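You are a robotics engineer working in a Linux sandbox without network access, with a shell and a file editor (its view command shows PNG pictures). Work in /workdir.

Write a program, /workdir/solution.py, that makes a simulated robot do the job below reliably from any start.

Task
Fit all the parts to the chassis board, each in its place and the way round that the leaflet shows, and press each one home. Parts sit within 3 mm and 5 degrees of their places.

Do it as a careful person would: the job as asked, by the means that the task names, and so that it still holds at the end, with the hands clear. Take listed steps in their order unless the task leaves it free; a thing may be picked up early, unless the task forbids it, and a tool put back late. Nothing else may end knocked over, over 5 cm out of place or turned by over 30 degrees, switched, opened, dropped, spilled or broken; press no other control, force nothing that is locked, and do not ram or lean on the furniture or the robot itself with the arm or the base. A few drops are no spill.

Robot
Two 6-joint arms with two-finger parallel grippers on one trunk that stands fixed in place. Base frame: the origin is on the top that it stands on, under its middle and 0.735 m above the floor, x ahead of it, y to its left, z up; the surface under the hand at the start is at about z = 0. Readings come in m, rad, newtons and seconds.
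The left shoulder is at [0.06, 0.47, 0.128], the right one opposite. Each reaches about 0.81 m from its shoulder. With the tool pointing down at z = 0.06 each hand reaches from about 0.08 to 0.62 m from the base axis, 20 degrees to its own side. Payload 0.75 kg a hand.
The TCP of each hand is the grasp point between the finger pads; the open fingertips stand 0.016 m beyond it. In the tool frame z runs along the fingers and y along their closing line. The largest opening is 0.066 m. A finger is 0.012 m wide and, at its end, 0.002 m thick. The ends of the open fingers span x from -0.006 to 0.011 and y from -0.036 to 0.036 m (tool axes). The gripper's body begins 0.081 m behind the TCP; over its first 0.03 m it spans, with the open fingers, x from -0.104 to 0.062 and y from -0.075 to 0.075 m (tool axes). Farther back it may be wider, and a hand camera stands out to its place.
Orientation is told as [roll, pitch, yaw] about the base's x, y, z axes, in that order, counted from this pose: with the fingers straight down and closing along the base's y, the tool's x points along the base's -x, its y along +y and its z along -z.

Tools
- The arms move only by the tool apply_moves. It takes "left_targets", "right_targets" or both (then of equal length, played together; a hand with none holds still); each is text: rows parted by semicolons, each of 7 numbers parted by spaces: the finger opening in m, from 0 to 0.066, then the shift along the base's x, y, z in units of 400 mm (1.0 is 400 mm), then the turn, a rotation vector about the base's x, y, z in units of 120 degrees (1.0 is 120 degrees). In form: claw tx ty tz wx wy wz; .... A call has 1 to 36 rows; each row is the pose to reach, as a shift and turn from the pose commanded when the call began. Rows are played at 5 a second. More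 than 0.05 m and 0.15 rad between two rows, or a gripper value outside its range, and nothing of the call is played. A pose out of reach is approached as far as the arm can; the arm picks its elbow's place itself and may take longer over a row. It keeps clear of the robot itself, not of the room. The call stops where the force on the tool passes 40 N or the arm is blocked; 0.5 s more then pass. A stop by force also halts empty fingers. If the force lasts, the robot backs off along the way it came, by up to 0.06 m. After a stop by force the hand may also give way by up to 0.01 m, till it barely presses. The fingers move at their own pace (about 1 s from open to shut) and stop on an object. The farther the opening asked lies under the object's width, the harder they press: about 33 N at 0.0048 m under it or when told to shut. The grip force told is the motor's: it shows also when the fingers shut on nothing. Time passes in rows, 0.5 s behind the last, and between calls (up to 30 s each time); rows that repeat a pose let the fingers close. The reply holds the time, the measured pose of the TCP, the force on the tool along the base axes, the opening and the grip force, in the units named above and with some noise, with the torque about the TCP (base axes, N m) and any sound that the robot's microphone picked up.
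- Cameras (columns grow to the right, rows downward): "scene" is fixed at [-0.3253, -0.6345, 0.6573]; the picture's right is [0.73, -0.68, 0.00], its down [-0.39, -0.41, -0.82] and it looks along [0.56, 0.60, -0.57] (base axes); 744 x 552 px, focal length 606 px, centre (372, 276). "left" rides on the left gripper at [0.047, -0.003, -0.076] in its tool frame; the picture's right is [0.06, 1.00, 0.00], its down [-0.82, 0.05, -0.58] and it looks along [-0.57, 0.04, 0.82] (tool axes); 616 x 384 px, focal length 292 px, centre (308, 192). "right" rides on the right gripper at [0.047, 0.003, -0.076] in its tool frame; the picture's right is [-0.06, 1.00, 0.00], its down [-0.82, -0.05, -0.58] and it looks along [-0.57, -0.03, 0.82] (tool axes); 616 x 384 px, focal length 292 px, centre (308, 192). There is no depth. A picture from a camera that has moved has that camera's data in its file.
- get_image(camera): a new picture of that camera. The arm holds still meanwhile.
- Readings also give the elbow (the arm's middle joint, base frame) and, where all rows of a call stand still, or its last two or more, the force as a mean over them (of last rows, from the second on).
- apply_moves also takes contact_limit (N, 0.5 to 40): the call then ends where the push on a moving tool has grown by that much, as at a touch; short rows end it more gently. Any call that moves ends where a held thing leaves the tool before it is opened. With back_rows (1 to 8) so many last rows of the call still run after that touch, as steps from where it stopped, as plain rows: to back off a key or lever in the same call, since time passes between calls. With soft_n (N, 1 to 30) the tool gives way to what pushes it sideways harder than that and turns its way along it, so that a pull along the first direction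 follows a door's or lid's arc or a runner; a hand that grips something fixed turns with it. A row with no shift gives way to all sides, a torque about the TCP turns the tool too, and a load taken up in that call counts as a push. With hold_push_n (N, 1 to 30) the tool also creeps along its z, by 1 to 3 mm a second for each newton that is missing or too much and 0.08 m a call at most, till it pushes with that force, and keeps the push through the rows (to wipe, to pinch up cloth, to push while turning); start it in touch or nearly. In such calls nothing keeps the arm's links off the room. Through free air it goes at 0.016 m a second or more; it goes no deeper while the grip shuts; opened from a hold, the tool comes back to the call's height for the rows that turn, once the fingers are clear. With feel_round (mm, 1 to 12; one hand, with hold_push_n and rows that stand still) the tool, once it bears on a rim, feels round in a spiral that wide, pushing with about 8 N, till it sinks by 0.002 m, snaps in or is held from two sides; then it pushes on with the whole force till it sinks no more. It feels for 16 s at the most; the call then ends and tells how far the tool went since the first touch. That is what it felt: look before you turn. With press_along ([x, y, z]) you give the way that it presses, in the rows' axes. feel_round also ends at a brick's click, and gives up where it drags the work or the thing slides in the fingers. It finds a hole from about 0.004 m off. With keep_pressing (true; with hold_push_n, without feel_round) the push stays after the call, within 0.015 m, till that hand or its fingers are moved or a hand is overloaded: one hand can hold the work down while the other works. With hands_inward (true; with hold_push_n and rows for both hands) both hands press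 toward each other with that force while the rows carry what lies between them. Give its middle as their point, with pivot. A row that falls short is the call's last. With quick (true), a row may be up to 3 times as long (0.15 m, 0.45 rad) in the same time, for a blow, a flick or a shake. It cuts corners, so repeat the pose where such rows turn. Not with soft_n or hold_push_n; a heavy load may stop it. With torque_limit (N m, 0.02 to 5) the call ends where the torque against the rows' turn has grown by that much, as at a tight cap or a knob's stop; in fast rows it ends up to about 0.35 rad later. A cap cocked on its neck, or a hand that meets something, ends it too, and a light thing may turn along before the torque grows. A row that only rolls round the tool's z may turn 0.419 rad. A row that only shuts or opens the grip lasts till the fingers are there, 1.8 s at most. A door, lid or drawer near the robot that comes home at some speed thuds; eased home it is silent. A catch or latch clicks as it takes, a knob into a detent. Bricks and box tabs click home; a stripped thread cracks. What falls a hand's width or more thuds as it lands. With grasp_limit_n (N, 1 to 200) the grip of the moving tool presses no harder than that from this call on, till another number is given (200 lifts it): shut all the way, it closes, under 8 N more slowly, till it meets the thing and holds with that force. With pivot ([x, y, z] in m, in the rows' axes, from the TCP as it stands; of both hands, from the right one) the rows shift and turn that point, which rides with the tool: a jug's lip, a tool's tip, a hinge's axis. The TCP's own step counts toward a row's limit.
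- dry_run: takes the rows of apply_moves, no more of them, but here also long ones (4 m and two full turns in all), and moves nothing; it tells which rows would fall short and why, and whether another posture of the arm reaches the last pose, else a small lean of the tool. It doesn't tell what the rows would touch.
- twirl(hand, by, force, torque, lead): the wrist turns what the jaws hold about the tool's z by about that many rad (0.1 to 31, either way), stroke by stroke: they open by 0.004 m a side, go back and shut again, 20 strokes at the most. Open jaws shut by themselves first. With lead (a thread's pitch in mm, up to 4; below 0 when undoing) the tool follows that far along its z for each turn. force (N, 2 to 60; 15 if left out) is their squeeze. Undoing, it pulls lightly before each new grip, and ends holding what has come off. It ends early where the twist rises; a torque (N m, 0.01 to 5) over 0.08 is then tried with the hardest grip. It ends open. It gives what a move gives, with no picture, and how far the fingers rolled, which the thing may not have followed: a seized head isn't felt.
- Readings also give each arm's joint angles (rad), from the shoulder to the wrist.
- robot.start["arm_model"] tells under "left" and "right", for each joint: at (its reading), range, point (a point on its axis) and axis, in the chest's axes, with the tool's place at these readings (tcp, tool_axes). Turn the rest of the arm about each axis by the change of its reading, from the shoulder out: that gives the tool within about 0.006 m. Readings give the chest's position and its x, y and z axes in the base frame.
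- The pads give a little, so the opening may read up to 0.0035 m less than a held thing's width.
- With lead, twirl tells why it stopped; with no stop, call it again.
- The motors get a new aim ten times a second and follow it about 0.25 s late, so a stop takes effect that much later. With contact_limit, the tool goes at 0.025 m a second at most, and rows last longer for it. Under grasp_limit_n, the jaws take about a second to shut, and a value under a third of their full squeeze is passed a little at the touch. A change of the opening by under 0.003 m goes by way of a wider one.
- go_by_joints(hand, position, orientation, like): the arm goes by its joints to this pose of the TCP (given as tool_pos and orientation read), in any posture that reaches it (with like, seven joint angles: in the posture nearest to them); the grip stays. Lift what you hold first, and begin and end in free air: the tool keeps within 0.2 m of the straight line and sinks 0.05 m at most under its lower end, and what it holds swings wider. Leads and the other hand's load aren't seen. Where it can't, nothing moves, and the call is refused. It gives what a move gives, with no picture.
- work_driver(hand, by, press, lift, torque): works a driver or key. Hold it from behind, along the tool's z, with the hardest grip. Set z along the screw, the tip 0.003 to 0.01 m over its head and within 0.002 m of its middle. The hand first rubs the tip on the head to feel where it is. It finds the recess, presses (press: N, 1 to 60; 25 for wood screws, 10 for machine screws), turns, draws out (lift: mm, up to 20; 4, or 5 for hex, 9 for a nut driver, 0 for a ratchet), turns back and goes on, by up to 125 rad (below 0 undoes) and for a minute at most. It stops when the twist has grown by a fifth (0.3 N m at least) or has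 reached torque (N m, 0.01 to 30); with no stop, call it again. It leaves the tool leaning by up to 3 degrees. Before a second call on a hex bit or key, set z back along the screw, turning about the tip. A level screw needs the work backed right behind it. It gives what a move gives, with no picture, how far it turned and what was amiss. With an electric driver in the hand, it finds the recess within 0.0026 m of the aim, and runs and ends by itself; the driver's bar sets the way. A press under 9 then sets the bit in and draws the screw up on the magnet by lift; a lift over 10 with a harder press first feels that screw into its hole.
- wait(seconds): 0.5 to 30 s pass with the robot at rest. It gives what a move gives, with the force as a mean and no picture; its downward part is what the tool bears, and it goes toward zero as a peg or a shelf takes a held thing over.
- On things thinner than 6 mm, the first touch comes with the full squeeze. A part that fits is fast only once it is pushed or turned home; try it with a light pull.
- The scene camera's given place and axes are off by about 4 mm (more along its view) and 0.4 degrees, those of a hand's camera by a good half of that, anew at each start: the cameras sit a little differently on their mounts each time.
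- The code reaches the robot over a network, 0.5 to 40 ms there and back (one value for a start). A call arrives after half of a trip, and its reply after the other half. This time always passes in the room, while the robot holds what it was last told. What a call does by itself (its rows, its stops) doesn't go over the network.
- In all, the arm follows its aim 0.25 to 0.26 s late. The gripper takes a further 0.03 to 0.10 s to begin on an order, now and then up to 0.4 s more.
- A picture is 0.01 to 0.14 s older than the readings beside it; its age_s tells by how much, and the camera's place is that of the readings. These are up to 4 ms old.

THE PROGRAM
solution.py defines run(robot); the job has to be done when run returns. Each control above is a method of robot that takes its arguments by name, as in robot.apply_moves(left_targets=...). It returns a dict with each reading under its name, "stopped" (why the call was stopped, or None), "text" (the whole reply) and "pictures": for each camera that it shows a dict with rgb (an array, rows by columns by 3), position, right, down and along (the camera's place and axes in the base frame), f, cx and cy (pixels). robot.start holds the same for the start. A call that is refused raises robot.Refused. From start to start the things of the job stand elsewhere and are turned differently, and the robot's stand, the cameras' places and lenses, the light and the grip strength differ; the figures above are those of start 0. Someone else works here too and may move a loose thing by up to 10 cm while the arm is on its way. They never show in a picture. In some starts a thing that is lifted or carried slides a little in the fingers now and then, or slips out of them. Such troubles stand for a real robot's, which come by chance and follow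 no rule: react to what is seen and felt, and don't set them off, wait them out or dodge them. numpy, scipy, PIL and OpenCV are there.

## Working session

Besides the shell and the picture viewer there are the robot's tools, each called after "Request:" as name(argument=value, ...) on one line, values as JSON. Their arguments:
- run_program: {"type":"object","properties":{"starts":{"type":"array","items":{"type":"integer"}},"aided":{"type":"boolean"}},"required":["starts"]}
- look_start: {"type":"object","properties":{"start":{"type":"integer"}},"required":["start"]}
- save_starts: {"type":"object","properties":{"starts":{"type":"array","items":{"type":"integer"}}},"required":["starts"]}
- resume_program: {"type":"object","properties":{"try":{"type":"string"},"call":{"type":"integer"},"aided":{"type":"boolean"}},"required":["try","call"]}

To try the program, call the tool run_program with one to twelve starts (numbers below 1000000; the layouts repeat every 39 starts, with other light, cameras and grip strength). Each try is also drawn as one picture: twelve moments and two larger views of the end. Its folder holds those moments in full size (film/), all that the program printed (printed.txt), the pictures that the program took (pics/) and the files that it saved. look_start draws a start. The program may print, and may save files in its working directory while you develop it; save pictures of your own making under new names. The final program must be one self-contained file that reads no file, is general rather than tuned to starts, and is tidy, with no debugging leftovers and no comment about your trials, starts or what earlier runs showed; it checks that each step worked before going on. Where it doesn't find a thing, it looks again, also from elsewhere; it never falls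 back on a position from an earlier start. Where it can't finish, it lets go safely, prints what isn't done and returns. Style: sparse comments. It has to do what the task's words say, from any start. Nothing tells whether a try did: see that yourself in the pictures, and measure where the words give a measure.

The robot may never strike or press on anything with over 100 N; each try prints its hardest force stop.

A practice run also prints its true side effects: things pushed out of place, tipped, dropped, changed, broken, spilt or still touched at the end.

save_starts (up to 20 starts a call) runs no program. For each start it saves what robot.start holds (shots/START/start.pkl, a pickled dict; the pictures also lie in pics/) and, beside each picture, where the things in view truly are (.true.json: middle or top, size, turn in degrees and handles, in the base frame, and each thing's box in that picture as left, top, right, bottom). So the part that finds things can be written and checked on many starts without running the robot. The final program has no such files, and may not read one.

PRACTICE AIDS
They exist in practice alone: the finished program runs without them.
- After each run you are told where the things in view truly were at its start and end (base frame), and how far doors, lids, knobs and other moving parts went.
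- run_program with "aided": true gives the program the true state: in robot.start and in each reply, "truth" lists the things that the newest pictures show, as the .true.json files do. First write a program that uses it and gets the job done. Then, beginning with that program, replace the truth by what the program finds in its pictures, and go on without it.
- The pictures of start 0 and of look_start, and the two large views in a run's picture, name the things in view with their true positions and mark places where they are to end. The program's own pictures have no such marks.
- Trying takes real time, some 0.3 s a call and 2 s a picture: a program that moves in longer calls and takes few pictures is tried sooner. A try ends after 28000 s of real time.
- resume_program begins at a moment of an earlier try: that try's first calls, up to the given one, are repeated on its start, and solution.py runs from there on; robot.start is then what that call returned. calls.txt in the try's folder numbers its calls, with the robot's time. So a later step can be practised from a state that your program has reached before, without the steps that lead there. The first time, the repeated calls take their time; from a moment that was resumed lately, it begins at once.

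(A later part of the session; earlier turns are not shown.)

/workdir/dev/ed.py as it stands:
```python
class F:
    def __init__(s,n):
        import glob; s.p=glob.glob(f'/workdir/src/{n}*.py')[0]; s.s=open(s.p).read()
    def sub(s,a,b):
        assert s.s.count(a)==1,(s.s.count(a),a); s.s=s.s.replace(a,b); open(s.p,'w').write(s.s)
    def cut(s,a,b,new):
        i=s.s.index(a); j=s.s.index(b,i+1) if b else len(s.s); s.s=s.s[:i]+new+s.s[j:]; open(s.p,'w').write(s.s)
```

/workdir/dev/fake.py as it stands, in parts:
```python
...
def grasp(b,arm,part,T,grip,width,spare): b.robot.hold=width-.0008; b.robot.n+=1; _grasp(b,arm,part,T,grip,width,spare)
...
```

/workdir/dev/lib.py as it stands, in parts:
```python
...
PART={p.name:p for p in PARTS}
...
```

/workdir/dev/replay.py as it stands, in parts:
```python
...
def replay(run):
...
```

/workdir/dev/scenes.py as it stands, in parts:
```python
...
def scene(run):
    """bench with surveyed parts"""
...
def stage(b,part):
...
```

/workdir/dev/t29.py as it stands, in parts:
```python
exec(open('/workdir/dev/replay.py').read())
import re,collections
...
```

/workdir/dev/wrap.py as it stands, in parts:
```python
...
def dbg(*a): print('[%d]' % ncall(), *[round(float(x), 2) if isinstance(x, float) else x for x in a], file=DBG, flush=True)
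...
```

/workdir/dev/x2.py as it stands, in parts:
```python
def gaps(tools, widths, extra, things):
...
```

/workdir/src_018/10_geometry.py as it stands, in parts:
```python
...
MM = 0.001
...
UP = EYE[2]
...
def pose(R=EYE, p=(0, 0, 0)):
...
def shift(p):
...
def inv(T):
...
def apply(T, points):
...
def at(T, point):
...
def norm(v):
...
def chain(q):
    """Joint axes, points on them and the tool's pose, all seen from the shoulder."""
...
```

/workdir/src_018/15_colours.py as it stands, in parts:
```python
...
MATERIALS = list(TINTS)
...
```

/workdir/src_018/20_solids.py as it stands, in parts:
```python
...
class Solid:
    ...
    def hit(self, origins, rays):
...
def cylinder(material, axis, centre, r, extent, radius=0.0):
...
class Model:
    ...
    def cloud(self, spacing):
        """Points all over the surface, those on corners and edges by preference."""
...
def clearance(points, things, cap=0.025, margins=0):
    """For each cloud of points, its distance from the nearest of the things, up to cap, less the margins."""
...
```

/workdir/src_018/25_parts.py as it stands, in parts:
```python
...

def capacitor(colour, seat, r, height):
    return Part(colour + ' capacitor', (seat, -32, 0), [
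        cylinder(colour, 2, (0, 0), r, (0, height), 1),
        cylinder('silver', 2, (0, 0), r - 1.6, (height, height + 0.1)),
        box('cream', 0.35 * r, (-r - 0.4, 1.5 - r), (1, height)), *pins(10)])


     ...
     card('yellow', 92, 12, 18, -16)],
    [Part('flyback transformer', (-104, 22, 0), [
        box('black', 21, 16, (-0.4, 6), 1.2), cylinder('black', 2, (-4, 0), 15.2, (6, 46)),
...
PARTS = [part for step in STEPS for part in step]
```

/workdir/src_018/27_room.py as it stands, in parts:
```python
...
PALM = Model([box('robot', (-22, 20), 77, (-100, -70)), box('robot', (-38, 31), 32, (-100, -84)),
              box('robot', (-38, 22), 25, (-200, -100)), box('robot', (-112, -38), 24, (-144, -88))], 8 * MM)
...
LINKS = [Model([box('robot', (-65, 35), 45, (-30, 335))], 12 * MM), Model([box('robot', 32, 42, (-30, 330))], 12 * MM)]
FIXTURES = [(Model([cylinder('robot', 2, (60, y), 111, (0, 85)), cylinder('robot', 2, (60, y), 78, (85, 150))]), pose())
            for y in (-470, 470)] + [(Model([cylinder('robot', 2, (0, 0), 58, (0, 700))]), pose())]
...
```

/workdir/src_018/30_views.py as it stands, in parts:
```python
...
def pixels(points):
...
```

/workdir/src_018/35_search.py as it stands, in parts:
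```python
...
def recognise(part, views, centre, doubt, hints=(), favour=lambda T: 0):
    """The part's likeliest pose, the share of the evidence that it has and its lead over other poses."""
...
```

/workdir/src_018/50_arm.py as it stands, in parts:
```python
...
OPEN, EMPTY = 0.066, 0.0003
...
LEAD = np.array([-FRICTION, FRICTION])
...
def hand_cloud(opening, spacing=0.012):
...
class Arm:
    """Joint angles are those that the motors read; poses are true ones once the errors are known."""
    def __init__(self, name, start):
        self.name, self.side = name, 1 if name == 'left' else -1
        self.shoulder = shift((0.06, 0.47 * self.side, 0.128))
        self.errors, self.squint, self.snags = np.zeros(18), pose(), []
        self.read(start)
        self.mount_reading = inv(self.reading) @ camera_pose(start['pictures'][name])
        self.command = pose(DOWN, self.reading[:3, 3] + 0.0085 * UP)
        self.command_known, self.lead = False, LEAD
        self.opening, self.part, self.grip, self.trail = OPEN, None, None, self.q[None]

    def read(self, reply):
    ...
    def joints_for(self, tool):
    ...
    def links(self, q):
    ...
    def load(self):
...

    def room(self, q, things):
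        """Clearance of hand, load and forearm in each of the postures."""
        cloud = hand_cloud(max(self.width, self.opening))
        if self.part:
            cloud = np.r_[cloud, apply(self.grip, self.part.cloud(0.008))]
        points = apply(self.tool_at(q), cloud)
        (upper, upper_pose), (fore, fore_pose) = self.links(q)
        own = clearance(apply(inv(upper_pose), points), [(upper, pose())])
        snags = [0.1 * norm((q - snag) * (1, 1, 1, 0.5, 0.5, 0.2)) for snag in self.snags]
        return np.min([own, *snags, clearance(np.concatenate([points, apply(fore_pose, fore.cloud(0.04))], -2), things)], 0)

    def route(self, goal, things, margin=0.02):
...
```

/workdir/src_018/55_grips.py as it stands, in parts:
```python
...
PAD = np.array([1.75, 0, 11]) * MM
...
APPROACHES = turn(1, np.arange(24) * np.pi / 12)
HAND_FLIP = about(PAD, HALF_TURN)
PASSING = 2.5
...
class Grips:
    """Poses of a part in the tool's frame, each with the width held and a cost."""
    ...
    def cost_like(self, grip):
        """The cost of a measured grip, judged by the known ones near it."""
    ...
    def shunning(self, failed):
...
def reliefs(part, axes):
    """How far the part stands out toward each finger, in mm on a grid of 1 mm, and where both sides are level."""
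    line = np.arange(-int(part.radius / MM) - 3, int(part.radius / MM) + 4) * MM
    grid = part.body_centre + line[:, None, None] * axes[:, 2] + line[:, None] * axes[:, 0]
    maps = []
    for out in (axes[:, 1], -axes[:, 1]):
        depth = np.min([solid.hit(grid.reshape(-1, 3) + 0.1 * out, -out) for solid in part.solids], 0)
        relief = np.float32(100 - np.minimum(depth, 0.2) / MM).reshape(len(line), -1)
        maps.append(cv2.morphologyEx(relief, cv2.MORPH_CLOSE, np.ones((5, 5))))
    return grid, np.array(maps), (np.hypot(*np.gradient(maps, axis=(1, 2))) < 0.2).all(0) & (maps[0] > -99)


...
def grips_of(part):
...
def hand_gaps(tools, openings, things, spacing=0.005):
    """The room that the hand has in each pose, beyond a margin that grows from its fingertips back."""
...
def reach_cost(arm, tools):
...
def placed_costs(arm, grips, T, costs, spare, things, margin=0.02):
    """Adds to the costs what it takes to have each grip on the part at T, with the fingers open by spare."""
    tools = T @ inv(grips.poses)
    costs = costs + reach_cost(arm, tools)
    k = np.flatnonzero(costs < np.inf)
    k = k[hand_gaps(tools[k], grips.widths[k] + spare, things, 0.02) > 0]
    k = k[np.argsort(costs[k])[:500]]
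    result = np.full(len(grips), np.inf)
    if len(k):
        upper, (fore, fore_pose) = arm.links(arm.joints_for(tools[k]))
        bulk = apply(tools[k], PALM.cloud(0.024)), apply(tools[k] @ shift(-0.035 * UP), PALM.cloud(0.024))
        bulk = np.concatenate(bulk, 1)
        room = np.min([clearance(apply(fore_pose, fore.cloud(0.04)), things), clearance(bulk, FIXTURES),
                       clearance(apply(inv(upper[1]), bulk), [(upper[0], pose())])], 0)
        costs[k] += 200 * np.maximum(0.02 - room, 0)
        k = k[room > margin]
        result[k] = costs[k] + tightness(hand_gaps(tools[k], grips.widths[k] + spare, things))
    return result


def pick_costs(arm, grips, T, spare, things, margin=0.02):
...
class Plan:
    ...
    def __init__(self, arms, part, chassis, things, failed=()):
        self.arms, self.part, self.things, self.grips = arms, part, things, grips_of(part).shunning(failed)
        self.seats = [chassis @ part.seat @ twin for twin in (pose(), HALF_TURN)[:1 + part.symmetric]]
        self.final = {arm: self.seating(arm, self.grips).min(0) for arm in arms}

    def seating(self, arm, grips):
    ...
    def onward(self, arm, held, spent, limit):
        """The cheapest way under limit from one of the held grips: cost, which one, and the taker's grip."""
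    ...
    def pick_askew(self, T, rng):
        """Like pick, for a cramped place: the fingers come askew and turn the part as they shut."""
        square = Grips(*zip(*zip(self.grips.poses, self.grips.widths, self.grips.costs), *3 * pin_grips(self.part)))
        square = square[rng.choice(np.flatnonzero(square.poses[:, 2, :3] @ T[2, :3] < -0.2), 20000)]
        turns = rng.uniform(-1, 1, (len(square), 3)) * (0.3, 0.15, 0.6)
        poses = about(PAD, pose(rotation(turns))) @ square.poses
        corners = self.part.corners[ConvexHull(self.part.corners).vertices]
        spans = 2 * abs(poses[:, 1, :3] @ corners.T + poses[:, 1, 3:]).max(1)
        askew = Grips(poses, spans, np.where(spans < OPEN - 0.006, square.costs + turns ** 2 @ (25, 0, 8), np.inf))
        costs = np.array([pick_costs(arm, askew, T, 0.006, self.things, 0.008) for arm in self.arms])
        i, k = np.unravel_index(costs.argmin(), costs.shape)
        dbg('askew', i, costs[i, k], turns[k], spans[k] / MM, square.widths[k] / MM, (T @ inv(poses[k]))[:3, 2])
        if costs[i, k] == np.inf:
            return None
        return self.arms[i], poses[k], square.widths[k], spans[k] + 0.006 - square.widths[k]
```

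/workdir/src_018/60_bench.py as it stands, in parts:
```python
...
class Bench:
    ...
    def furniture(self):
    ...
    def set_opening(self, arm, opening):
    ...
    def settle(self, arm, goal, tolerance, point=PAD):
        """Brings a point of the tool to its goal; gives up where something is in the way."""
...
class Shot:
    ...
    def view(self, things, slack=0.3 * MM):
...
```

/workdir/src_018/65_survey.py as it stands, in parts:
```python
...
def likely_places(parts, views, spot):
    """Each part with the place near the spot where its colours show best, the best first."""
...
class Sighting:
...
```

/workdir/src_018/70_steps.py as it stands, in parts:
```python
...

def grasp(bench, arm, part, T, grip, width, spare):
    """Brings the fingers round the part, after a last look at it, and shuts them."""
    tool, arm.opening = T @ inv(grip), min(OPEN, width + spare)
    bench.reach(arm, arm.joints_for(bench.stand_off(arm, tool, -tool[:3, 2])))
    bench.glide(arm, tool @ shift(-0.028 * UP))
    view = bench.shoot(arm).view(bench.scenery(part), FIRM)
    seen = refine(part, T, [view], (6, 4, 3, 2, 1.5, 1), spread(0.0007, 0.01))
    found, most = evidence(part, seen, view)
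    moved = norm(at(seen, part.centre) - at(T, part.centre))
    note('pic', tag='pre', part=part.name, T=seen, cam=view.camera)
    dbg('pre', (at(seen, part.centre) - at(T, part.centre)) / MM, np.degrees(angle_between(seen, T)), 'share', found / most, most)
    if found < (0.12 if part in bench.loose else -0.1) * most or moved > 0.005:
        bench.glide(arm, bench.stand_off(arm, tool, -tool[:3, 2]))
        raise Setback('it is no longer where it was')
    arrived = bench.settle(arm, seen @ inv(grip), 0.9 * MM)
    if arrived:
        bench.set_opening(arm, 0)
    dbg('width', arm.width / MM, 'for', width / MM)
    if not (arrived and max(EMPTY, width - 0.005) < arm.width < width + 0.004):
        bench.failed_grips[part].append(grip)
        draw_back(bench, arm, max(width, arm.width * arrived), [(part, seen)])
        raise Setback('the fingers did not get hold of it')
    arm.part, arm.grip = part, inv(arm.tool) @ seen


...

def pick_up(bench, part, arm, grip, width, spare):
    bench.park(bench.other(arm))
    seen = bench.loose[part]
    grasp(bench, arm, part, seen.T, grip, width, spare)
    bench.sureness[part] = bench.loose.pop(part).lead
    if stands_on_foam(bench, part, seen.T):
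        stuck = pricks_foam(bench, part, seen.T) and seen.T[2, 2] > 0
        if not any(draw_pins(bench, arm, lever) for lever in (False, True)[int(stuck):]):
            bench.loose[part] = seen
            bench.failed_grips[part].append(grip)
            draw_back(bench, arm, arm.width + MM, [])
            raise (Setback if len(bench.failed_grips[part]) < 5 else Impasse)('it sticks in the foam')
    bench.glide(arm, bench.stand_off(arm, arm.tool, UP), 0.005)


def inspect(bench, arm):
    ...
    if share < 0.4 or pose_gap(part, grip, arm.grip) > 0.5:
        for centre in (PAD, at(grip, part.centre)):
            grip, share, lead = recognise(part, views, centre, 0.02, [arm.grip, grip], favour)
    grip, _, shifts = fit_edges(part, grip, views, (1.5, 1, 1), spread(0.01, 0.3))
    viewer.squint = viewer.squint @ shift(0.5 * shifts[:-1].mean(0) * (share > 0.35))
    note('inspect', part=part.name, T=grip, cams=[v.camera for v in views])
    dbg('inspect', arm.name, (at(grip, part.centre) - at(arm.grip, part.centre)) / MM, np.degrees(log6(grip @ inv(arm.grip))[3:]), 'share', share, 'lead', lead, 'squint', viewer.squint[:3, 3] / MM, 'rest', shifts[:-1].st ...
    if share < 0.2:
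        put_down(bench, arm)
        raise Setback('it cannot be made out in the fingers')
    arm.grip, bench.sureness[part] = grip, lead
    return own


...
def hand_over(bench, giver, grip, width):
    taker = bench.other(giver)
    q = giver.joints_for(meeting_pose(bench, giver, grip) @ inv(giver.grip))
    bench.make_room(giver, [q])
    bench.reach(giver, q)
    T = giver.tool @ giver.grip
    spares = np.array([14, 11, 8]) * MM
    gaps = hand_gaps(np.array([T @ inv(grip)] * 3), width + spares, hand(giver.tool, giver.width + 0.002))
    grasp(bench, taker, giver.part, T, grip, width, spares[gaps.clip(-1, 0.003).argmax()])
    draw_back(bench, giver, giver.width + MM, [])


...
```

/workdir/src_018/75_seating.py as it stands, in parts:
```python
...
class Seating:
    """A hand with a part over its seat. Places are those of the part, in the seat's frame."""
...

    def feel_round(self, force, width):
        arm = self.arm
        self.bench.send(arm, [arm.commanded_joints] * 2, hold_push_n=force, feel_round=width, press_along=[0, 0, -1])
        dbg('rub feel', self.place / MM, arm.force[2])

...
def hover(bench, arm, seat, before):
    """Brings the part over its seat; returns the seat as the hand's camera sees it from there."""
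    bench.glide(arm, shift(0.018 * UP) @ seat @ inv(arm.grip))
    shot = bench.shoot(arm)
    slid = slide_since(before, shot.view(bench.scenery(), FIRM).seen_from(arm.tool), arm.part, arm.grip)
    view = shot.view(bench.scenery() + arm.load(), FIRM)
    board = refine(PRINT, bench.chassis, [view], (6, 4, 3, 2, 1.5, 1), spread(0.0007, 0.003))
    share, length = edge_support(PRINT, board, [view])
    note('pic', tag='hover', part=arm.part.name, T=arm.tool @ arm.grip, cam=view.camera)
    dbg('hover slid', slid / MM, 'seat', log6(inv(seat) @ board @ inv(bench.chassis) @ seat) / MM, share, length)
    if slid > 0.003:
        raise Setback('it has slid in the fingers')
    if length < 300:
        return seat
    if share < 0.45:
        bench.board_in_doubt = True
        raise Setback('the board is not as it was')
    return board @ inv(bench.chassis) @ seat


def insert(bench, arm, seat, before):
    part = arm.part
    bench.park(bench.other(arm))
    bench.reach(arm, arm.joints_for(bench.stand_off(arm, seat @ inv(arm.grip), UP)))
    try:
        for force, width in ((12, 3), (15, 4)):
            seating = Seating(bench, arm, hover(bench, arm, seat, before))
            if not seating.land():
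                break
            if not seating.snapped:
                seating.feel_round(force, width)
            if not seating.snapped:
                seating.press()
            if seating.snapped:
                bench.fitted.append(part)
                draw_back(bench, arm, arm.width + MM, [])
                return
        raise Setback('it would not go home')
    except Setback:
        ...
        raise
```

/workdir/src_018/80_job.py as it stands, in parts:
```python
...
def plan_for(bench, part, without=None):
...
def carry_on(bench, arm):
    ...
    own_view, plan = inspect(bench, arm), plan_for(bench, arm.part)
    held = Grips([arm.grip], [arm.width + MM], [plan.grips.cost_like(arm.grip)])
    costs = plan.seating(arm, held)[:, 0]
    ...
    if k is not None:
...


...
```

```bash
cd /workdir
cat > tmp/e.py <<'E'
exec(open('dev/ed.py').read())
F('27').sub("111, (0, 85)), cylinder('robot', 2, (60, y), 78, (85, 150))","102, (0, 75)), cylinder('robot', 2, (60, y), 76, (75, 150))")
f=F('50')
f.sub('''    def room(self, q, things):''','''    def leeway(self, q):
        """How much nearer to the robot's body the controller lets the hand come; it counts the fingers as wide open."""
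        return clearance(apply(self.shoulder @ chain(q)[2], hand_cloud(OPEN)), FIXTURES) - 0.012

    def room(self, q, things):''')
f.sub('''        return np.min([own, *snags, clearance(np.concatenate([points, apply(fore_pose, fore.cloud(0.04))], -2), things)], 0)
''','''        points = np.concatenate([points, apply(fore_pose, fore.cloud(0.04))], -2)
        return np.min([own, *snags, self.leeway(q) + 0.015, clearance(points, things)], 0)
''')
f.sub("        self.command_known, self.lead = False, LEAD\n","        self.command_known, self.lead, self.slide_seen = False, LEAD, False\n")
F('75').sub("    if slid > 0.003:\n","    arm.slide_seen = slid > 0.003 and not arm.slide_seen\n    if arm.slide_seen:\n")
f=F('55')
f.cut("        upper, (fore, fore_pose) = arm.links(arm.joints_for(tools[k]))","        result[k]",'''        q = arm.joints_for(tools[k])
        (upper, upper_pose), (fore, fore_pose) = arm.links(q)
        bulk = np.concatenate([apply(tools[k] @ shift(-back * UP), PALM.cloud(0.024)) for back in (0, 0.035)], 1)
        room = np.min([clearance(apply(fore_pose, fore.cloud(0.04)), things), clearance(bulk, FIXTURES),
                       clearance(apply(inv(upper_pose), bulk), [(upper, pose())])], 0)
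        leeway = np.minimum(arm.leeway(q), arm.leeway(arm.joints_for(tools[k] @ shift(-0.03 * UP))))
        costs[k] += 200 * np.maximum(0.02 - np.minimum(room, leeway + 0.015), 0)
        k = k[(room > margin) & (leeway > 0)]
''')
f.sub("        self.arms, self.part, self.things, self.grips = arms, part, things, grips_of(part).shunning(failed)\n","        self.arms, self.part, self.things, self.failed = arms, part, things, failed\n        self.grips = grips_of(part).shunning(failed)\n")
f.sub("(0.3, 0.15, 0.6)","(0.3, 0.15, 0.8)")
f.sub("        costs = np.array([pick_costs(arm, askew, T,","        askew = askew.shunning(self.failed)\n        costs = np.array([pick_costs(arm, askew, T,")
f.sub("        return self.arms[i], poses[k], square.widths[k], spans[k] + 0.006 - square.widths[k]\n","        excess = spans[k] - square.widths[k]\n        return self.arms[i], poses[k], square.widths[k], excess + 0.006, excess + 0.003\n")
f=F('70')
f.sub("def grasp(bench, arm, part, T, grip, width, spare):","def grasp(bench, arm, part, T, grip, width, spare, excess=0.004):")
f.sub("< arm.width < width + 0.004):","< arm.width < width + excess):")
f.sub("def pick_up(bench, part, arm, grip, width, spare):","def pick_up(bench, part, arm, grip, *widths):")
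f.sub("    grasp(bench, arm, part, seen.T, grip, width, spare)\n","    grasp(bench, arm, part, seen.T, grip, *widths)\n")
E
python3 tmp/e.py; sed -i 's/def grasp(b,arm,part,T,grip,width,spare): \(.*\)_grasp(b,arm,part,T,grip,width,spare)/def grasp(b,arm,part,T,grip,width,*spare): \1_grasp(b,arm,part,T,grip,width,*spare)/' dev/fake.py
cat > dev/t32.py <<'E'
exec(open('/workdir/dev/scenes.py').read())
run='018_start64'; b=scene(run); p=PART['short chip']; stage(b,p); plan=plan_for(b,p)
for a in b.arms:
    f=plan.final[a]; print(a.name,np.isfinite(f).sum())
    for k in np.argsort(f)[:8]:
        if f[k]<99: print('  ',k,f[k].round(2),at(inv(plan.grips.poses[k]),PAD)/MM,plan.grips.poses[k][:3,2],plan.grips.widths[k])
a=b.arms[1]
for n,k,d in pickle.load(open(f'/workdir/tmp/slim_{run}.pkl','rb'))[1]:
    if k=='inspect' and d['part']==p.name and d['T'][2,2]<-.5:
        tool=plan.seats[0]@inv(d['T']); pad=at(inv(d['T']),PAD); up=d['T'][:3,2]
        print(n,pad/MM,up,'tips',(pad[2]-abs(up)@(.0053,.002,.005)-abs(up[1])*.007)/MM,'reach',reach_cost(a,tool[None]),a.joints_for(tool),'gap',hand_gaps(tool[None],np.array([.019]),plan.things)/MM)
E
python3 dev/t32.py; grep -A12 "^\[73[0-9]\] \(held\|meeting\)" runs/018_start64/dbg.txt | cut -c1-200 | head -20
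```

```text
left 0
right 20
   455 4.56 [1.155 0.    7.515] [ 0.259 -0.    -0.966] 0.014
   454 4.56 [1.155 0.    7.515] [-0.259  0.    -0.966] 0.014
   453 4.99 [-2.967 -0.     7.446] [ 0.259 -0.    -0.966] 0.014
   452 4.99 [-2.967  0.     7.446] [-0.259  0.    -0.966] 0.014
   459 5.47 [5.278 0.    7.585] [ 0.259 -0.    -0.966] 0.014
   458 5.47 [5.278 0.    7.585] [-0.259  0.    -0.966] 0.014
   457 6.92 [-7.09  -0.     7.377] [ 0.259 -0.    -0.966] 0.014
   456 6.92 [-7.09   0.     7.377] [-0.259  0.    -0.966] 0.014
1472 [ 2.548 -0.937  4.864] [-0.258 -0.023 -0.966] tips -1.5379547534684883 reach [0.] [ 0.867  0.795 -0.652 -0.197  1.268  0.904] gap [0.201]
1515 [ 2.185 -1.02   4.837] [-0.266  0.018 -0.964] tips -1.5518565358188219 reach [0.] [ 0.86   0.759 -0.584 -0.179  1.199  0.906] gap [0.361]
1561 [-0.747 -0.82   6.45 ] [-0.243  0.029 -0.97 ] tips 0.0536561404451266 reach [0.] [ 0.856  0.758 -0.591 -0.153  1.216  0.908] gap [0.679]
1605 [-0.775 -1.042  7.436] [-0.248  0.066 -0.966] tips 0.6925176437762518 reach [0.] [ 0.846  0.725 -0.532 -0.128  1.153  0.88 ] gap [1.932]
1650 [ 0.606 -0.995  4.026] [-0.253  0.053 -0.966] tips -2.6199449672086965 reach [0.] [ 0.849  0.739 -0.545 -0.143  1.161  0.89 ] gap [0.557]
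1696 [ 0.916 -1.053  4.609] [-0.241 -0.045 -0.97 ] tips -1.9176754184030584 reach [0.] [ 0.87   0.82  -0.7   -0.197  1.321  0.903] gap [-0.029]
1753 [ 3.338 -0.903  3.931] [-0.268  0.026 -0.963] tips -2.5419095916759575 reach [0.] [ 0.857  0.756 -0.575 -0.174  1.185  0.903] gap [0.522]
1799 [ 1.848 -0.895  5.196] [-0.263  0.037 -0.964] tips -1.3488333492822353 reach [0.] [ 0.855  0.747 -0.563 -0.163  1.177  0.902] gap [0.591]
1846 [ 1.193 -0.962  4.612] [-0.266  0.04  -0.963] tips -1.9756055172197453 reach [0.] [ 0.855  0.739 -0.546 -0.162  1.161  0.891] gap [0.501]
1890 [-1.418 -1.005  6.154] [-0.242  0.033 -0.97 ] tips -0.273066742912104 reach [0.] [ 0.854  0.751 -0.577 -0.147  1.203  0.89 ] gap [0.45]
1909 [-1.368 -0.926  6.37 ] [-0.243  0.016 -0.97 ] tips 0.08943944064268305 reach [0.] [ 0.859  0.763 -0.601 -0.16   1.229  0.9  ] gap [0.46]
1957 [-2.435 -0.888  6.341] [-0.258  0.059 -0.964] tips -0.37759448707544324 reach [0.] [ 0.854  0.722 -0.522 -0.146  1.148  0.904] gap [0.738]
2006 [ 1.392 -0.971  3.173] [-0.252  0.05  -0.966] tips -3.449805898928244 reach [0.] [ 0.849  0.744 -0.553 -0.145  1.166  0.895] gap [0.319]
2053 [-2.694 -0.973  7.304] [-0.244  0.057 -0.968] tips 0.6524364226749826 reach [0.] [ 0.851  0.73  -0.541 -0.135  1.17   0.902] gap [1.728]
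```

```bash
cd /workdir && cat > dev/t33.py <<'E'
import re,glob,numpy as np
np.set_printoptions(precision=1,suppress=True,linewidth=200)
vec=lambda s:np.array(s.split(),float)
for f in sorted(glob.glob('/workdir/runs/018_*/dbg.txt')):
    R={}; kind=None
    for l in open(f):
        if '] pick ' in l: kind='pick'
        if '] meeting' in l: kind='pass'
        if 'SETBACK' in l: kind=None
        if m:=re.search(r'\] pre \[(.*?)\]',l): pre=vec(m[1])
        if (m:=re.search(r'inspect (\w+) \[(.*?)\] \[(.*?)\]',l)):
            if kind and np.linalg.norm(vec(m[3]))<12: R.setdefault((kind,m[1]),[]).append(vec(m[2]))
            kind=None
    print(f[18:25],*[f'{k[0]} {k[1][0]} n{len(v)} {np.median(v,0)[[0,2]]}±{(1.5*np.median(abs(v-np.median(v,0)),0))[2]:.1f} |' for k,v in sorted(R.items())])
E
python3 dev/t33.py; awk -F'[][]' '$2>=700 && $2<=746' runs/018_start64/dbg.txt | cut -c1-200
```

```text
start41 pass l n5 [ 0.5 -0.1]±1.0 | pass r n5 [-0.5 -1. ]±0.9 | pick l n6 [ 0.1 -0. ]±1.3 | pick r n6 [-0.  -0.5]±0.2 |
start43 pass l n3 [ 0.1 -0.6]±0.4 | pass r n3 [ 0.1 -1.3]±2.5 | pick l n9 [0.  1.1]±1.2 | pick r n7 [ 0.6 -0.2]±0.3 |
start52 pass l n5 [-0.3  0.6]±1.2 | pass r n9 [-0.4  0.5]±0.8 | pick l n7 [0.1 0.4]±1.1 | pick r n7 [ 0.7 -0.7]±0.9 |
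start53 pass l n4 [-1.3 -0.5]±1.2 | pass r n7 [0.4 0.8]±1.2 | pick l n8 [-0.1 -0.6]±0.8 | pick r n9 [-0.1 -0.5]±1.0 |
start55 pass l n6 [-0.1 -0.4]±0.6 | pass r n4 [-0.1 -1. ]±0.3 | pick l n7 [ 0.5 -0.1]±1.1 | pick r n7 [ 0.  -0.7]±0.3 |
start64 pass l n20 [ 0.5 -0.8]±0.6 | pass r n17 [-1.4 -1.8]±1.7 | pick l n8 [ 0.1 -0.5]±1.4 | pick r n8 [ 0.2 -0.5]±1.1 |
start69 pass l n5 [ 0.2 -0.3]±1.7 | pass r n4 [-0.5  0.4]±1.5 | pick l n8 [-0.  -0.5]±1.1 | pick r n4 [0.7 0.3]±0.2 |
start70 pass l n4 [-0.1  0.4]±0.1 | pass r n3 [0.8 1.2]±1.1 | pick l n6 [0.3 0.4]±1.5 | pick r n9 [ 0.3 -0.3]±1.0 |
start71 pass l n2 [ 1.1 -1.4]±0.1 | pass r n2 [-0.2 -0.9]±1.4 | pick l n7 [-0.  -0.8]±0.6 | pick r n8 [0.4 0.7]±1.3 |
start73 pass l n5 [ 0.5 -0.1]±0.6 | pass r n8 [0.2 0.6]±0.9 | pick l n9 [ 0.2 -0.2]±0.9 | pick r n6 [ 0.6 -1. ]±0.4 |
start75 pass l n7 [ 0.5 -0.4]±1.4 | pass r n5 [0.4 0.1]±0.2 | pick l n8 [-0.1 -0.4]±0.5 | pick r n4 [-0.2  0.2]±0.6 |
start76 pass l n8 [ 0.5 -0.6]±2.0 | pass r n8 [ 0.9 -0.5]±1.6 | pick l n9 [ 0.  -0.7]±0.6 | pick r n8 [-0.1  0.2]±1.0 |
[700] ===== gold heat sink
[708] LOCATED gold heat sink [360.46 137.37  29.23] moved [ 0.37  0.69 -0.41] up [ 0.01 -0.68  0.74] share 0.65 lead 0.53
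[708] pick left 6.43 pad [-0.  2. 20.] spare 14.0
[711] pre [-0.19  0.94  0.09] 0.6 share 0.57 26.51
[713] settled 2 [1.46 0.9 ]
[714] width 26.8 for 28.0
[726] inspect left [-1.02  0.71  0.46] [-0.8   1.85 -0.76] share 0.66 lead 2.96 squint [-0.17 -0.02  0.09] rest [0.39 0.33 1.34]
[726] held cost [0.21] seat [inf] pad [ 0.07  1.98 18.95] up [-0.73  0.   -0.68] pass 434
[726] meeting [ 0.33 -0.1   0.18] [-0.92  0.45 -0.08 -1.42  0.61 -2.47] [0.42 0.43 0.34 1.65 1.58 1.64]
[732] pre [-0.38  0.81 -0.12] 0.66 share 0.61 12.34
[736] settled 4 [1.76 1.61 1.32 0.63]
[737] width 30.8 for 28.0
[740]    reply {'stopped': 'stopped in row 3 (left hand): the force on the tool passed its limit at 40 N (the readings are from after the stop) (hand on the other arm); the commanded pose is now the m
[744] SETBACK it slipped out of the fingers
[744] ===== gold heat sink
```

```bash
cd /workdir
cat > tmp/e.py <<'E'
exec(open('dev/ed.py').read())
f=F('70')
f.sub('''    grasp(bench, taker, giver.part, T, grip, width, spares[gaps.clip(-1, 0.003).argmax()])
''','''    same_faces = abs(grip[1, :3] @ giver.grip[1, :3]) > 0.9 and abs(giver.width - width) < 0.004
    excess = max(giver.width - width, 0) + MM if same_faces else 0.004
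    grasp(bench, taker, giver.part, T, grip, width, spares[gaps.clip(-1, 0.003).argmax()], excess)
''')
f=F('75')
f.sub('''    def feel_round(self''','''    def take_higher(self, rise):
        """Shifts the fingers up a part that stands in its socket, so that they can press it all the way."""
        bench, arm, tool = self.bench, self.arm, self.arm.tool
        bench.set_opening(arm, arm.width + 0.004)
        bench.settle(arm, shift(rise * UP) @ tool, 0.5 * MM)
        bench.set_opening(arm, 0)
        arm.grip = inv(arm.tool) @ tool @ arm.grip
        dbg('higher', rise / MM, (arm.tool - tool)[:3, 3] / MM, arm.width / MM)

    def feel_round(self''')
f.sub("def insert(bench, arm, seat, before):","def insert(bench, arm, seat, before, rise):")
f.sub("        for force, width in ((12, 3), (15, 4)):","        for force, width, higher in ((12, 3, rise), (15, 4, 0)):")
f.sub('''                break
            if not seating.snapped:
                seating.feel_round''','''                break
            if higher:
                seating.take_higher(higher)
            if not seating.snapped:
                seating.feel_round''')
f=F('80')
f.cut("    held = Grips([arm.grip]","    else:\n        put_down",'''    rises = np.arange(1 if arm.part.pinned else 6) * MM
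    grips = arm.grip @ shift(np.outer(-rises, UP))
    held = Grips(grips, np.full(len(grips), arm.width + MM), [plan.grips.cost_like(grip) for grip in grips])
    costs = plan.seating(arm, held) + 3 * (rises > 0)
    seat, rise = np.unravel_index(costs.argmin(), costs.shape)
    _, _, k = plan.onward(arm, held[:1], np.zeros(1), min(40, costs.min() - 1))
    dbg('held cost', held.costs[0], 'seat', costs.min(0), 'pad', at(inv(arm.grip), PAD) / MM, 'up', arm.grip[:3, 2], 'pass', k)
    if k is not None:
        hand_over(bench, arm, plan.grips.poses[k], plan.grips.widths[k])
    elif costs.min() < np.inf:
        insert(bench, arm, plan.seats[seat], own_view, rises[rise])
''')
f=F('55')
f.sub('''        depth = np.min([solid.hit(grid.reshape(-1, 3) + 0.1 * out, -out) for solid in part.solids], 0)
''','''        depth = np.min([solid.hit(grid.reshape(-1, 3) + 0.1 * out + axes @ (x, 0, z), -out) for solid in part.solids
                        for x, z in (PIN_SPREAD if MATERIALS[solid.material] == 'pin' else [(0, 0)])], 0)
''')
f.sub("HAND_FLIP = ","PIN_SPREAD = list(itertools.product((-0.3 * MM, 0.3 * MM), repeat=2))\nHAND_FLIP = ")
E
python3 tmp/e.py; awk '/=====/{exit} 1' runs/018_start69/dbg.txt | grep -v scan | cut -c1-190 | paste - - | sed 's/  */ /g; s/transformer/t/g; s/capacitor/cap/g; s/[(),'"'"']//g' | cut -c1-210; cat dev/im.py
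```

```text
[116] examine [488. -52. 17.01] 0.92 	[116] sight [silver heat sink 0.29 brown cap -0.11 thermistor -0.01 short chip 0.17 mains choke 0.34 fuse carrier 0.26 tuner 0.14 long ch
[124] examine [340. 456. 5.01] 0.89 	[124] sight [brown cap 0.79 thermistor 0.35 short chip 0.4 silver heat sink 0.33 long chip 0.31 mains choke 0.2]
[131] examine [472. 460. 5.01] 0.89 	[131] sight [long chip 0.44 short chip 0.54 flyback t 0.62 yellow t 0.34 mains choke 0.45 fuse carrier 0.33]
[139] examine [564. 288. 5.01] 0.88 	[139] sight [delay line 0.66 gold heat sink 0.81 yellow t 0.14 yellow card 0.47 short chip 0.18 long chip 0.2]
[145] examine [460. 324. 29.01] 0.9 	[145] sight [green card 0.64 short chip 0.22 long chip 0.24 fuse carrier -0.08 mains choke -0.23 yellow t -0.35]
[152] examine [532. 396. 5.01] 0.87 	[152] sight [fuse carrier 0.67 red card -0.01 flyback t -0.16 short chip 0.23 mains choke 0.62 silver heat sink 0.12]
[159] examine [ 408. -404. 5.01] 0.85 	[159] sight [relay 0.66 blue cap 0.19 blue card -0.01 short chip -0.16 thermistor -0.67]
[166] examine [ 348. -396. 5.01] 0.92 	[166] sight [yellow t 0.59 yellow card 0.13 gold heat sink 0.12 short chip 0.24 mains choke 0.13]
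[173] examine [ 180. -332. 5.01] 0.87 	[173] sight [mains choke 0.66 short chip 0.21 long chip 0.23]
[181] examine [ 188. -216. 5.01] 0.87 	[181] sight [blue cap 0.59 blue card -0.05 short chip 0.04 thermistor -0.53]
[188] examine [ 464. -180. 29.01] 0.78 	[188] sight [yellow card 0.6 yellow t -0.07 gold heat sink 0.17 thermistor -0.21]
[195] examine [500. -68. 17.01] 0.77 	[195] sight [silver heat sink 0.3 thermistor 0.2 tuner 0.17 red card -0.12 blue card -0.02 short chip 0.25 long chip 0.21]
[201] examine [ 384. -180. 29.01] 0.69 	[201] sight [fuse carrier 0.21 red card 0.6 flyback t -0.27 thermistor -0.7]
[208] examine [ 160. -144. 5.01] 0.7 	[208] sight [thermistor 0.69 fuse carrier 0.17 short chip 0.21 long chip 0.22]
[215] examine [480. -72. 17.01] 0.68 	[215] sight [silver heat sink 0.37 mains choke 0.25 fuse carrier 0.1 short chip 0.27 long chip 0.33 tuner 0.14 blue card -0.14]
[223] examine [292. 400. 29.01] 0.58 	[223] sight [blue cap 0.09 blue card 0.65 fuse carrier -0.65]
[229] examine [528. 340. 5.01] 0.57 	[229] sight [gold heat sink 0.54 fuse carrier 0.18 short chip 0.52 long chip 0.17]
[236] examine [240. 432. 17.01] 0.56 	[236] sight [fuse carrier 0.16 thermistor 0.45 short chip 0.65 long chip 0.33]
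[243] examine [444. 484. 5.01] 0.53 	[243] sight [short chip 0.18 mains choke 0.15 fuse carrier 0.29 long chip 0.24 silver heat sink 0.2]
[249] examine [484. 476. 5.01] 0.46 	[249] sight [short chip 0.16 mains choke 0.12 fuse carrier -0.13 long chip 0.2 silver heat sink 0.22]
[256] examine [352. 440. 5.01] 0.42 	[256] sight [short chip 0.19 fuse carrier 0.2 thermistor -0.65 silver heat sink 0.32 long chip -0.22]
# im.py RUN:n,n .. whole pictures (last picture at or before call n)
import pickle,sys,numpy as np,cv2
T=[]
for a in sys.argv[1:]:
    run,ns=a.split(':'); L=[e for e in pickle.load(open(f'/workdir/runs/{run}/log.pkl','rb')) if e[0]!='note']
    for n in map(int,ns.split(',')):
        while L[n][0]!='get_image': n-=1
        im=cv2.imdecode(list(L[n][2]['pictures'].values())[0]['rgb'],1)[...,::-1].copy(); cv2.putText(im,f'{run[9:]}:{n}',(4,16),0,.6,(0,255,255),2); T.append(cv2.resize(im,(493,307),interpolation=cv2.INTER_AREA))
c=min(3,len(T))
while len(T)%c: T.append(T[0]*0)
cv2.imwrite('/workdir/tmp/m.png',np.vstack([np.hstack(T[i:i+c]) for i in range(0,len(T),c)]))
```

```bash
cd /workdir && cat src/35*; grep -h "LOCATED .* chip\|LOCATED silver\|LOCATED tuner" runs/01[58]_start{?,??}/dbg.txt | grep -v start13 | sed 's/.*LOCATED \([a-z]*\).*share \([-0-9.]*\).*/\1 \2/' | sort | awk '{a[$1]=a[$1]" "$2} END{for(k in a) print k,a[k]}'
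```

```text
# ---------------------------------------------------------------- the pose of a part

SIGHT_LINES = sphere_points(240)
ATTITUDES = facing(sphere_points(100)[:, None], np.arange(16) * np.pi / 8).reshape(-1, 3, 3)
QUARTER_TURNS = Rotation.create_group('O').as_matrix()
EDGE_NORMALS = np.float32([(np.cos(a), np.sin(a)) for a in np.arange(8) * np.pi / 8])
HALF_TURN = pose(turn(2, np.pi))


def spread_evenly(weights, count):
    """Indices drawn by weight, in an order in which every beginning is a fair sample too."""
    total = np.cumsum(weights)
    return np.searchsorted(total, (np.arange(0.5, count) * 0.618034 % 1) * total[-1])


@lru_cache(None)
def templates(part):
    rows = []
    for line in SIGHT_LINES:
        point, along, distinct, _ = part.visible_edges(part.centre + 0.16 * line)
        face, area, material = part.visible_faces(part.centre + 0.16 * line)
        length = norm(np.cross(along, line)) * distinct
        e, f = spread_evenly(length, 96), spread_evenly(area, 48)
        rows.append((np.r_[point[e], face[f]] - part.centre, unit(along[e]), length.sum(), area.sum(), material[f]))
    *shapes, material = map(np.array, zip(*rows))
    used, channel = np.unique(material, return_inverse=True)
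    return *map(np.float32, shapes), used, channel.reshape(material.shape)


def colour_vote(tints, background, material):
    own = likelihood(tints, material) + 0.05 * likelihood(tints, 0) + 0.6 * background * (material in SHINY)
    return np.log(own / background + 1e-9).clip(-3, 3) / 3


def merit(part, edges, faces):
    return edges / part.radius + 5 * faces / part.radius ** 2


class Crop:
    """Tables that tell, round one place in a view, how each edge or face point fits and where it is drawn."""
    SIZE, BLURS = 96, (7, 3.5, 1.7)

    def __init__(self, view, part, centre, radius):
        n, self.part, self.eye = self.SIZE, part, view.camera[:3, 3]
        self.axes = facing(unit(centre - self.eye), 0.0)
        self.focal = n / 2 * norm(centre - self.eye) / radius
        line = (np.arange(n) + 0.5 - n / 2) / self.focal
        rays = np.stack(np.meshgrid(line, line, 1), -1)[:, :, 0] @ self.axes.T @ view.camera[:3, :3]
        uv = pixels(rays)
        self.free = sample(view.nearest, uv / 2 - 0.25, cv2.INTER_NEAREST) / rays[..., 2].clip(0.1) + 8 * MM
        clear = self.free > norm(centre - self.eye) - radius
        colours = [colour_vote(sample(view.tints, uv), sample(view.background, uv), m) * clear
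                   for m in templates(part)[4]]
        rgb = cv2.GaussianBlur(sample(view.rgb, uv), (0, 0), 0.7)
        gx, gy = np.gradient(rgb, axis=(1, 0)) / (norm(rgb) + 40)[..., None]
        across = np.array([norm(c * gx + s * gy) for c, s in EDGE_NORMALS])
        near = cv2.GaussianBlur(cv2.dilate(np.max(colours, 0), np.ones((5, 5))), (0, 0), 1.5)
        edges = across ** 2 / (across ** 2 + 0.05 ** 2) * (across / (across.max(0) + 1e-9)) ** 6 * clear
        edges *= np.clip(0.8 + 0.6 * near, 0, 1)
        self.votes = np.float32([*(edges - 0.25), *colours]).ravel()
        self.pulls = []
        for blur in self.BLURS:
            soft = np.array([cv2.GaussianBlur(a, (0, 0), blur) for a in (*edges, *np.clip(colours, 0, 1))])
            pull = np.stack(np.gradient(np.log(soft + 0.01), axis=(2, 1)), -1) * blur ** 2
            normal = unit(pull)
            normal[:8] = EDGE_NORMALS[:, None, None]
            top = soft[8:].max((1, 2), keepdims=True) + 0.01
            weight = np.r_[soft[:8] / (soft[:8] + 0.6 / blur), top * (1 - soft[8:] / top) ** 2 * soft[8:] / (soft[8:] + 0.01)]
            table = np.concatenate([normal, dot(pull, normal)[..., None], weight[..., None]], -1)
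            self.pulls.append(np.float32(table).reshape(-1, 4))

    def look_up(self, R, centre, count, level):
        points, along, length, area, _, channel = templates(self.part)
        k = ((self.eye - centre)[:, None] @ R @ SIGHT_LINES.T)[:, 0].argmax(1)
        to_crop = np.float32(R.transpose(0, 2, 1) @ self.axes)
        arms = points[:, np.r_[:count, 96:96 + count // 2]][k] @ to_crop
        local = arms + np.float32((centre - self.eye) @ self.axes)[:, None]
        tangent = along[k, :count] @ to_crop
        bins = np.rint(np.arctan2(tangent[..., 0], -tangent[..., 1]) * (8 / np.pi)).astype(int) % 8
        scale = np.float32(self.focal) / local[..., 2]
        x, y = [(local[..., i] * scale + self.SIZE / 2).astype(int).clip(0, self.SIZE - 1) for i in (0, 1)]
        seen = local[..., 2] < self.free[y, x]
        index = (np.c_[bins, 8 + channel[k, :count // 2]] * self.SIZE + y) * self.SIZE + x
        votes = self.votes[index] * seen
        nx, ny, error, weight = np.moveaxis(self.pulls[level].take(index, 0), -1, 0)
        ax, ay, az = np.moveaxis(arms, -1, 0)
        J = np.stack([nx, ny, -(nx * ax + ny * ay) / local[..., 2], -az * ny, az * nx, ax * ny - ay * nx], 1)
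        weighted, spin = J * (weight * seen)[:, None], np.kron(np.eye(2), self.axes)
        score = merit(self.part, votes[:, :count].mean(1) * length[k], votes[:, count:].mean(1) * area[k])
        return score, spin @ (weighted @ J.transpose(0, 2, 1)) @ spin.T, spin @ (weighted @ (error / scale)[..., None])


def evidence(part, T, view):
    """How well the view bears the pose out, and the most that it could."""
    point, _, offset, strength, length, _ = view.find_edges(part, T, 1.5)
    M = inv(view.camera) @ T
    length = length * apply(M, point)[:, 2] / FOCAL
    face, area, material = part.visible_faces(inv(M)[:3, 3])
    local = apply(M, face)
    area = area * view.sees(local)
    tints, background = sample(view.tints, pixels(local)), sample(view.background, pixels(local))
    faces = sum(area[material == m] @ colour_vote(tints, background, m)[material == m] for m in np.unique(material))
    edges = length @ (strength * np.exp(-0.5 * (offset / 1.2) ** 2) - 0.25)
    return np.array([merit(part, edges, faces), merit(part, 0.75 * length.sum(), area.sum())])


def pose_gap(part, A, B):
    twins = (B, B @ HALF_TURN) if part.symmetric else (B,)
    turned = np.min([angle_between(A, twin) for twin in twins], 0)
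    return norm(at(A, part.centre) - at(B, part.centre)) / part.radius + turned


def distinct_poses(part, poses, scores, count, gap):
    chosen, scores = [], np.array(scores, float)
    while len(chosen) < count and scores.max() > -np.inf:
        chosen.append(scores.argmax())
        scores[pose_gap(part, poses, poses[chosen[-1]]) < gap] = -np.inf
    return chosen


def descend(part, crops, poses, levels, count):
    R, centre = poses[:, :3, :3], at(poses, part.centre)
    damping = np.diag([1, 1, 1] + [0.2 * part.radius ** 2] * 3) * 0.01 * count
    for level in levels:
        _, H, g = map(sum, zip(*[crop.look_up(R, centre, count, level) for crop in crops]))
        step = 1.4 * np.linalg.solve(H + damping, g)[..., 0]
        R, centre = rotation(step[:, 3:]) @ R, centre + step[:, :3]
    return pose(R, centre - R @ part.centre), sum(crop.look_up(R, centre, count, 0)[0] for crop in crops)


def rough_poses(part, views, centre, doubt, count=8):
    crops = [Crop(view, part, centre, part.radius + doubt) for view in views]
    attitudes = ATTITUDES[np.arange(len(ATTITUDES)) % 16 < (8 if part.symmetric else 16)]
    poses, scores = descend(part, crops, pose(attitudes, centre - attitudes @ part.centre), (0, 0, 1, 1), 24)
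    poses, scores = descend(part, crops, poses[distinct_poses(part, poses, scores, 160, 0.2)], (1, 1, 2, 2), 48)
    best = poses[distinct_poses(part, poses, scores, 30, 0.25)]
    spins = np.r_[about(part.body_centre, pose(QUARTER_TURNS)), pose(turn(2, np.arange(0.4, 6, 0.4)))]
    poses = np.r_[best, (best[:3, None] @ spins).reshape(-1, 4, 4)]
    poses, scores = descend(part, crops, poses, (1, 2, 2, 2), 96)
    chosen = distinct_poses(part, poses, scores, count, 0.3)
    return poses[chosen], scores[chosen] / len(views)


def assess(part, T, views, reaches):
    """Refines a pose; returns it with the evidence for it and the most that there could be."""
    T, _, shifts = fit_edges(part, T, views, reaches, spread(0.01, 0.3))
    return T, *np.mean([evidence(part, T, view.nudged(offset)) for view, offset in zip(views, shifts)], 0)


@lru_cache(None)
def lookalikes(part):
    """Turns that leave the bulk of the part in place."""
    spins = pose(turn(2, np.arange(6) * np.pi / 3))
    turns = about(part.body_centre, np.r_[pose(QUARTER_TURNS), spins, spins @ pose(turn(0, np.pi))])
    misfit = np.array([np.percentile(part.distance(apply(T, part.faces[0])), 80) for T in turns])
    return np.array([turns[k] for k in distinct_poses(part, turns, -misfit, 99, 0.6) if misfit[k] < 1.5 * MM])


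def recognise(part, views, centre, doubt, hints=(), favour=lambda T: 0):
    """The part's likeliest pose, the share of the evidence that it has and its lead over other poses."""
    fits, scores, tried = [], [], []
    starts, reaches = (*rough_poses(part, views, centre, doubt, 5)[0], *hints), (3, 2, 1.5, 1)
    for _ in range(3):
        for start in starts:
            fits.append(assess(part, start, views, reaches))
            scores.append(fits[-1][1] + favour(fits[-1][0]))
        best, *rivals = distinct_poses(part, np.array([fit[0] for fit in fits]), scores, 2, 0.5)
        T, found, most = fits[best]
        if any(pose_gap(part, T, old) < 0.05 for old in tried):
            break
        tried.append(T)
        starts, reaches = T @ lookalikes(part), (2, 1.5, 1)
    return T, found / (most + 0.1), scores[best] - max([scores[k] for k in rivals], default=0)
tuner  0.47 0.48 0.49 0.5 0.51 0.51 0.52 0.53 0.53 0.54 0.56 0.58 0.59 0.6 0.6 0.62 0.63 0.64 0.66 0.66 0.69 0.7 0.7 0.72 0.75 0.77 0.8
short  -0.32 0.35 0.43 0.44 0.46 0.47 0.54 0.6 0.6 0.6 0.62 0.62 0.65 0.67 0.69 0.69 0.71 0.71 0.72 0.73 0.74 0.77 0.77 0.77 0.79 0.8 0.8 0.82
long  0.35 0.39 0.41 0.46 0.46 0.48 0.51 0.52 0.52 0.53 0.53 0.54 0.54 0.54 0.54 0.58 0.59 0.6 0.6 0.6 0.61 0.62 0.62 0.63 0.64 0.64 0.65 0.65 0.66 0.67 0.69 0.7 0.71 0.74 0.75 0.75 0.78
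silver  0.38 0.43 0.46 0.51 0.51 0.52 0.53 0.58 0.59 0.6 0.62 0.62 0.64 0.66 0.69 0.71 0.72 0.73 0.74 0.75 0.75 0.77 0.77 0.77 0.77 0.78 0.78 0.78 0.78 0.79 0.79 0.79 0.83 0.84
```

```bash
cd /workdir && cat > dev/t34.py <<'E'
exec(open('/workdir/dev/replay.py').read())
for run in sys.argv[1:]:
    b,shots,notes,qs=replay(run); end=[n for n,k,d in notes if k=='survey'][0]
    for name,xy in (('long chip',(210,-72)),('short chip',(-350,10))):
        p=PART[name]; c=at(b.mat,np.array([*xy,25])*MM); L=[]
        for n,s in shots.items():
            l=at(inv(s.camera),c); u=pixels(l)
            if b.ncal<n<end+250 and l[2]>0 and 60<u[0]<556 and 30<u[1]<250: L.append((norm(l),n))
        L=sorted(L)[:3]; V=[shots[n].view(b.furniture()) for _,n in L]
        lp=likely_places(PARTS,V,c+.004*UP); rank=[x[0] for x in lp].index(p)
        T,share,lead=recognise(p,V,lp[rank][1],.016); T2,sh2,l2=recognise(p,V,c,.006); s=Sighting(p,T2,sh2,l2)
        print(run,name,np.round([x[0] for x in L],2),'rank',rank,round(share,2),(at(T,p.centre)-c)/MM,'| direct',round(sh2,2),round(l2,2),(s.centre-c)/MM,T2[:3,2],round(clearance(s.body,b.furniture())/MM,1),flush=True)
    del shots
E
(python3 dev/t34.py 018_start69 018_start43 018_start70 > tmp/a0 & python3 dev/t34.py 018_start53 018_start55 018_start52 > tmp/a1; wait); cat tmp/a0 tmp/a1
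```

```text
018_start69 long chip [0.17 0.18 0.18] rank 3 0.63 [-1.149  0.199  0.831] | direct 0.62 0.8 [-0.687  0.218  0.838] [-0.011 -0.002  1.   ] 0.5
018_start69 short chip [0.17 0.17 0.17] rank 0 -0.05 [40.514 35.187 17.508] | direct 0.1 0.0 [ 1.617 -0.343 -3.242] [ 0.504  0.009 -0.864] -5.9
018_start43 long chip [0.17 0.18 0.19] rank 10 0.35 [-14.1    37.174  53.621] | direct 0.32 0.06 [-0.261 -0.802 -1.083] [-0.467 -0.004 -0.884] -6.0
018_start43 short chip [0.16 0.18 0.19] rank 1 0.14 [ 38.077 -23.339  58.482] | direct 0.28 0.03 [ 0.116  1.285 -1.52 ] [ 0.503  0.073 -0.861] -5.9
018_start70 long chip [0.17 0.19 0.21] rank 6 -0.05 [-9.769 45.872 49.739] | direct 0.24 0.02 [-0.379  0.097  0.046] [-0.489  0.115 -0.865] -6.0
018_start70 short chip [0.16 0.16 0.17] rank 1 0.12 [-21.704  42.634   3.915] | direct 0.33 0.0 [-0.595  0.318  0.359] [ 0.463  0.005 -0.887] -5.7
018_start53 long chip [0.17 0.18 0.18] rank 6 0.23 [-54.481 -29.318  49.236] | direct 0.2 0.0 [ 8.652 15.196  4.696] [-0.453 -0.465 -0.761] -6.0
018_start53 short chip [0.16 0.17 0.18] rank 9 -0.34 [-36.925 -45.794  -0.853] | direct 0.15 0.03 [-1.664 -8.843 15.209] [ 0.058  0.619 -0.784] -0.6
018_start55 long chip [0.17 0.19 0.19] rank 10 -0.26 [ 38.572 -51.055   4.048] | direct 0.32 0.0 [-0.595 -0.513 -0.888] [-0.539  0.054 -0.84 ] -6.0
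018_start55 short chip [0.17 0.17 0.19] rank 6 0.04 [ 69.447 -54.484  20.043] | direct 0.21 0.05 [ 0.919  0.719 -3.311] [ 0.279  0.038 -0.959] -5.7
018_start52 long chip [0.16 0.18 0.18] rank 8 -0.03 [ 50.931 -17.71   50.062] | direct 0.2 0.02 [ 0.083  0.391 -1.502] [-0.442 -0.01  -0.897] -6.0
018_start52 short chip [0.16 0.18 0.18] rank 0 0.01 [30.515 41.929  4.254] | direct 0.14 0.04 [ 0.17   1.288 -3.728] [ 0.37  -0.016 -0.929] -6.0
```

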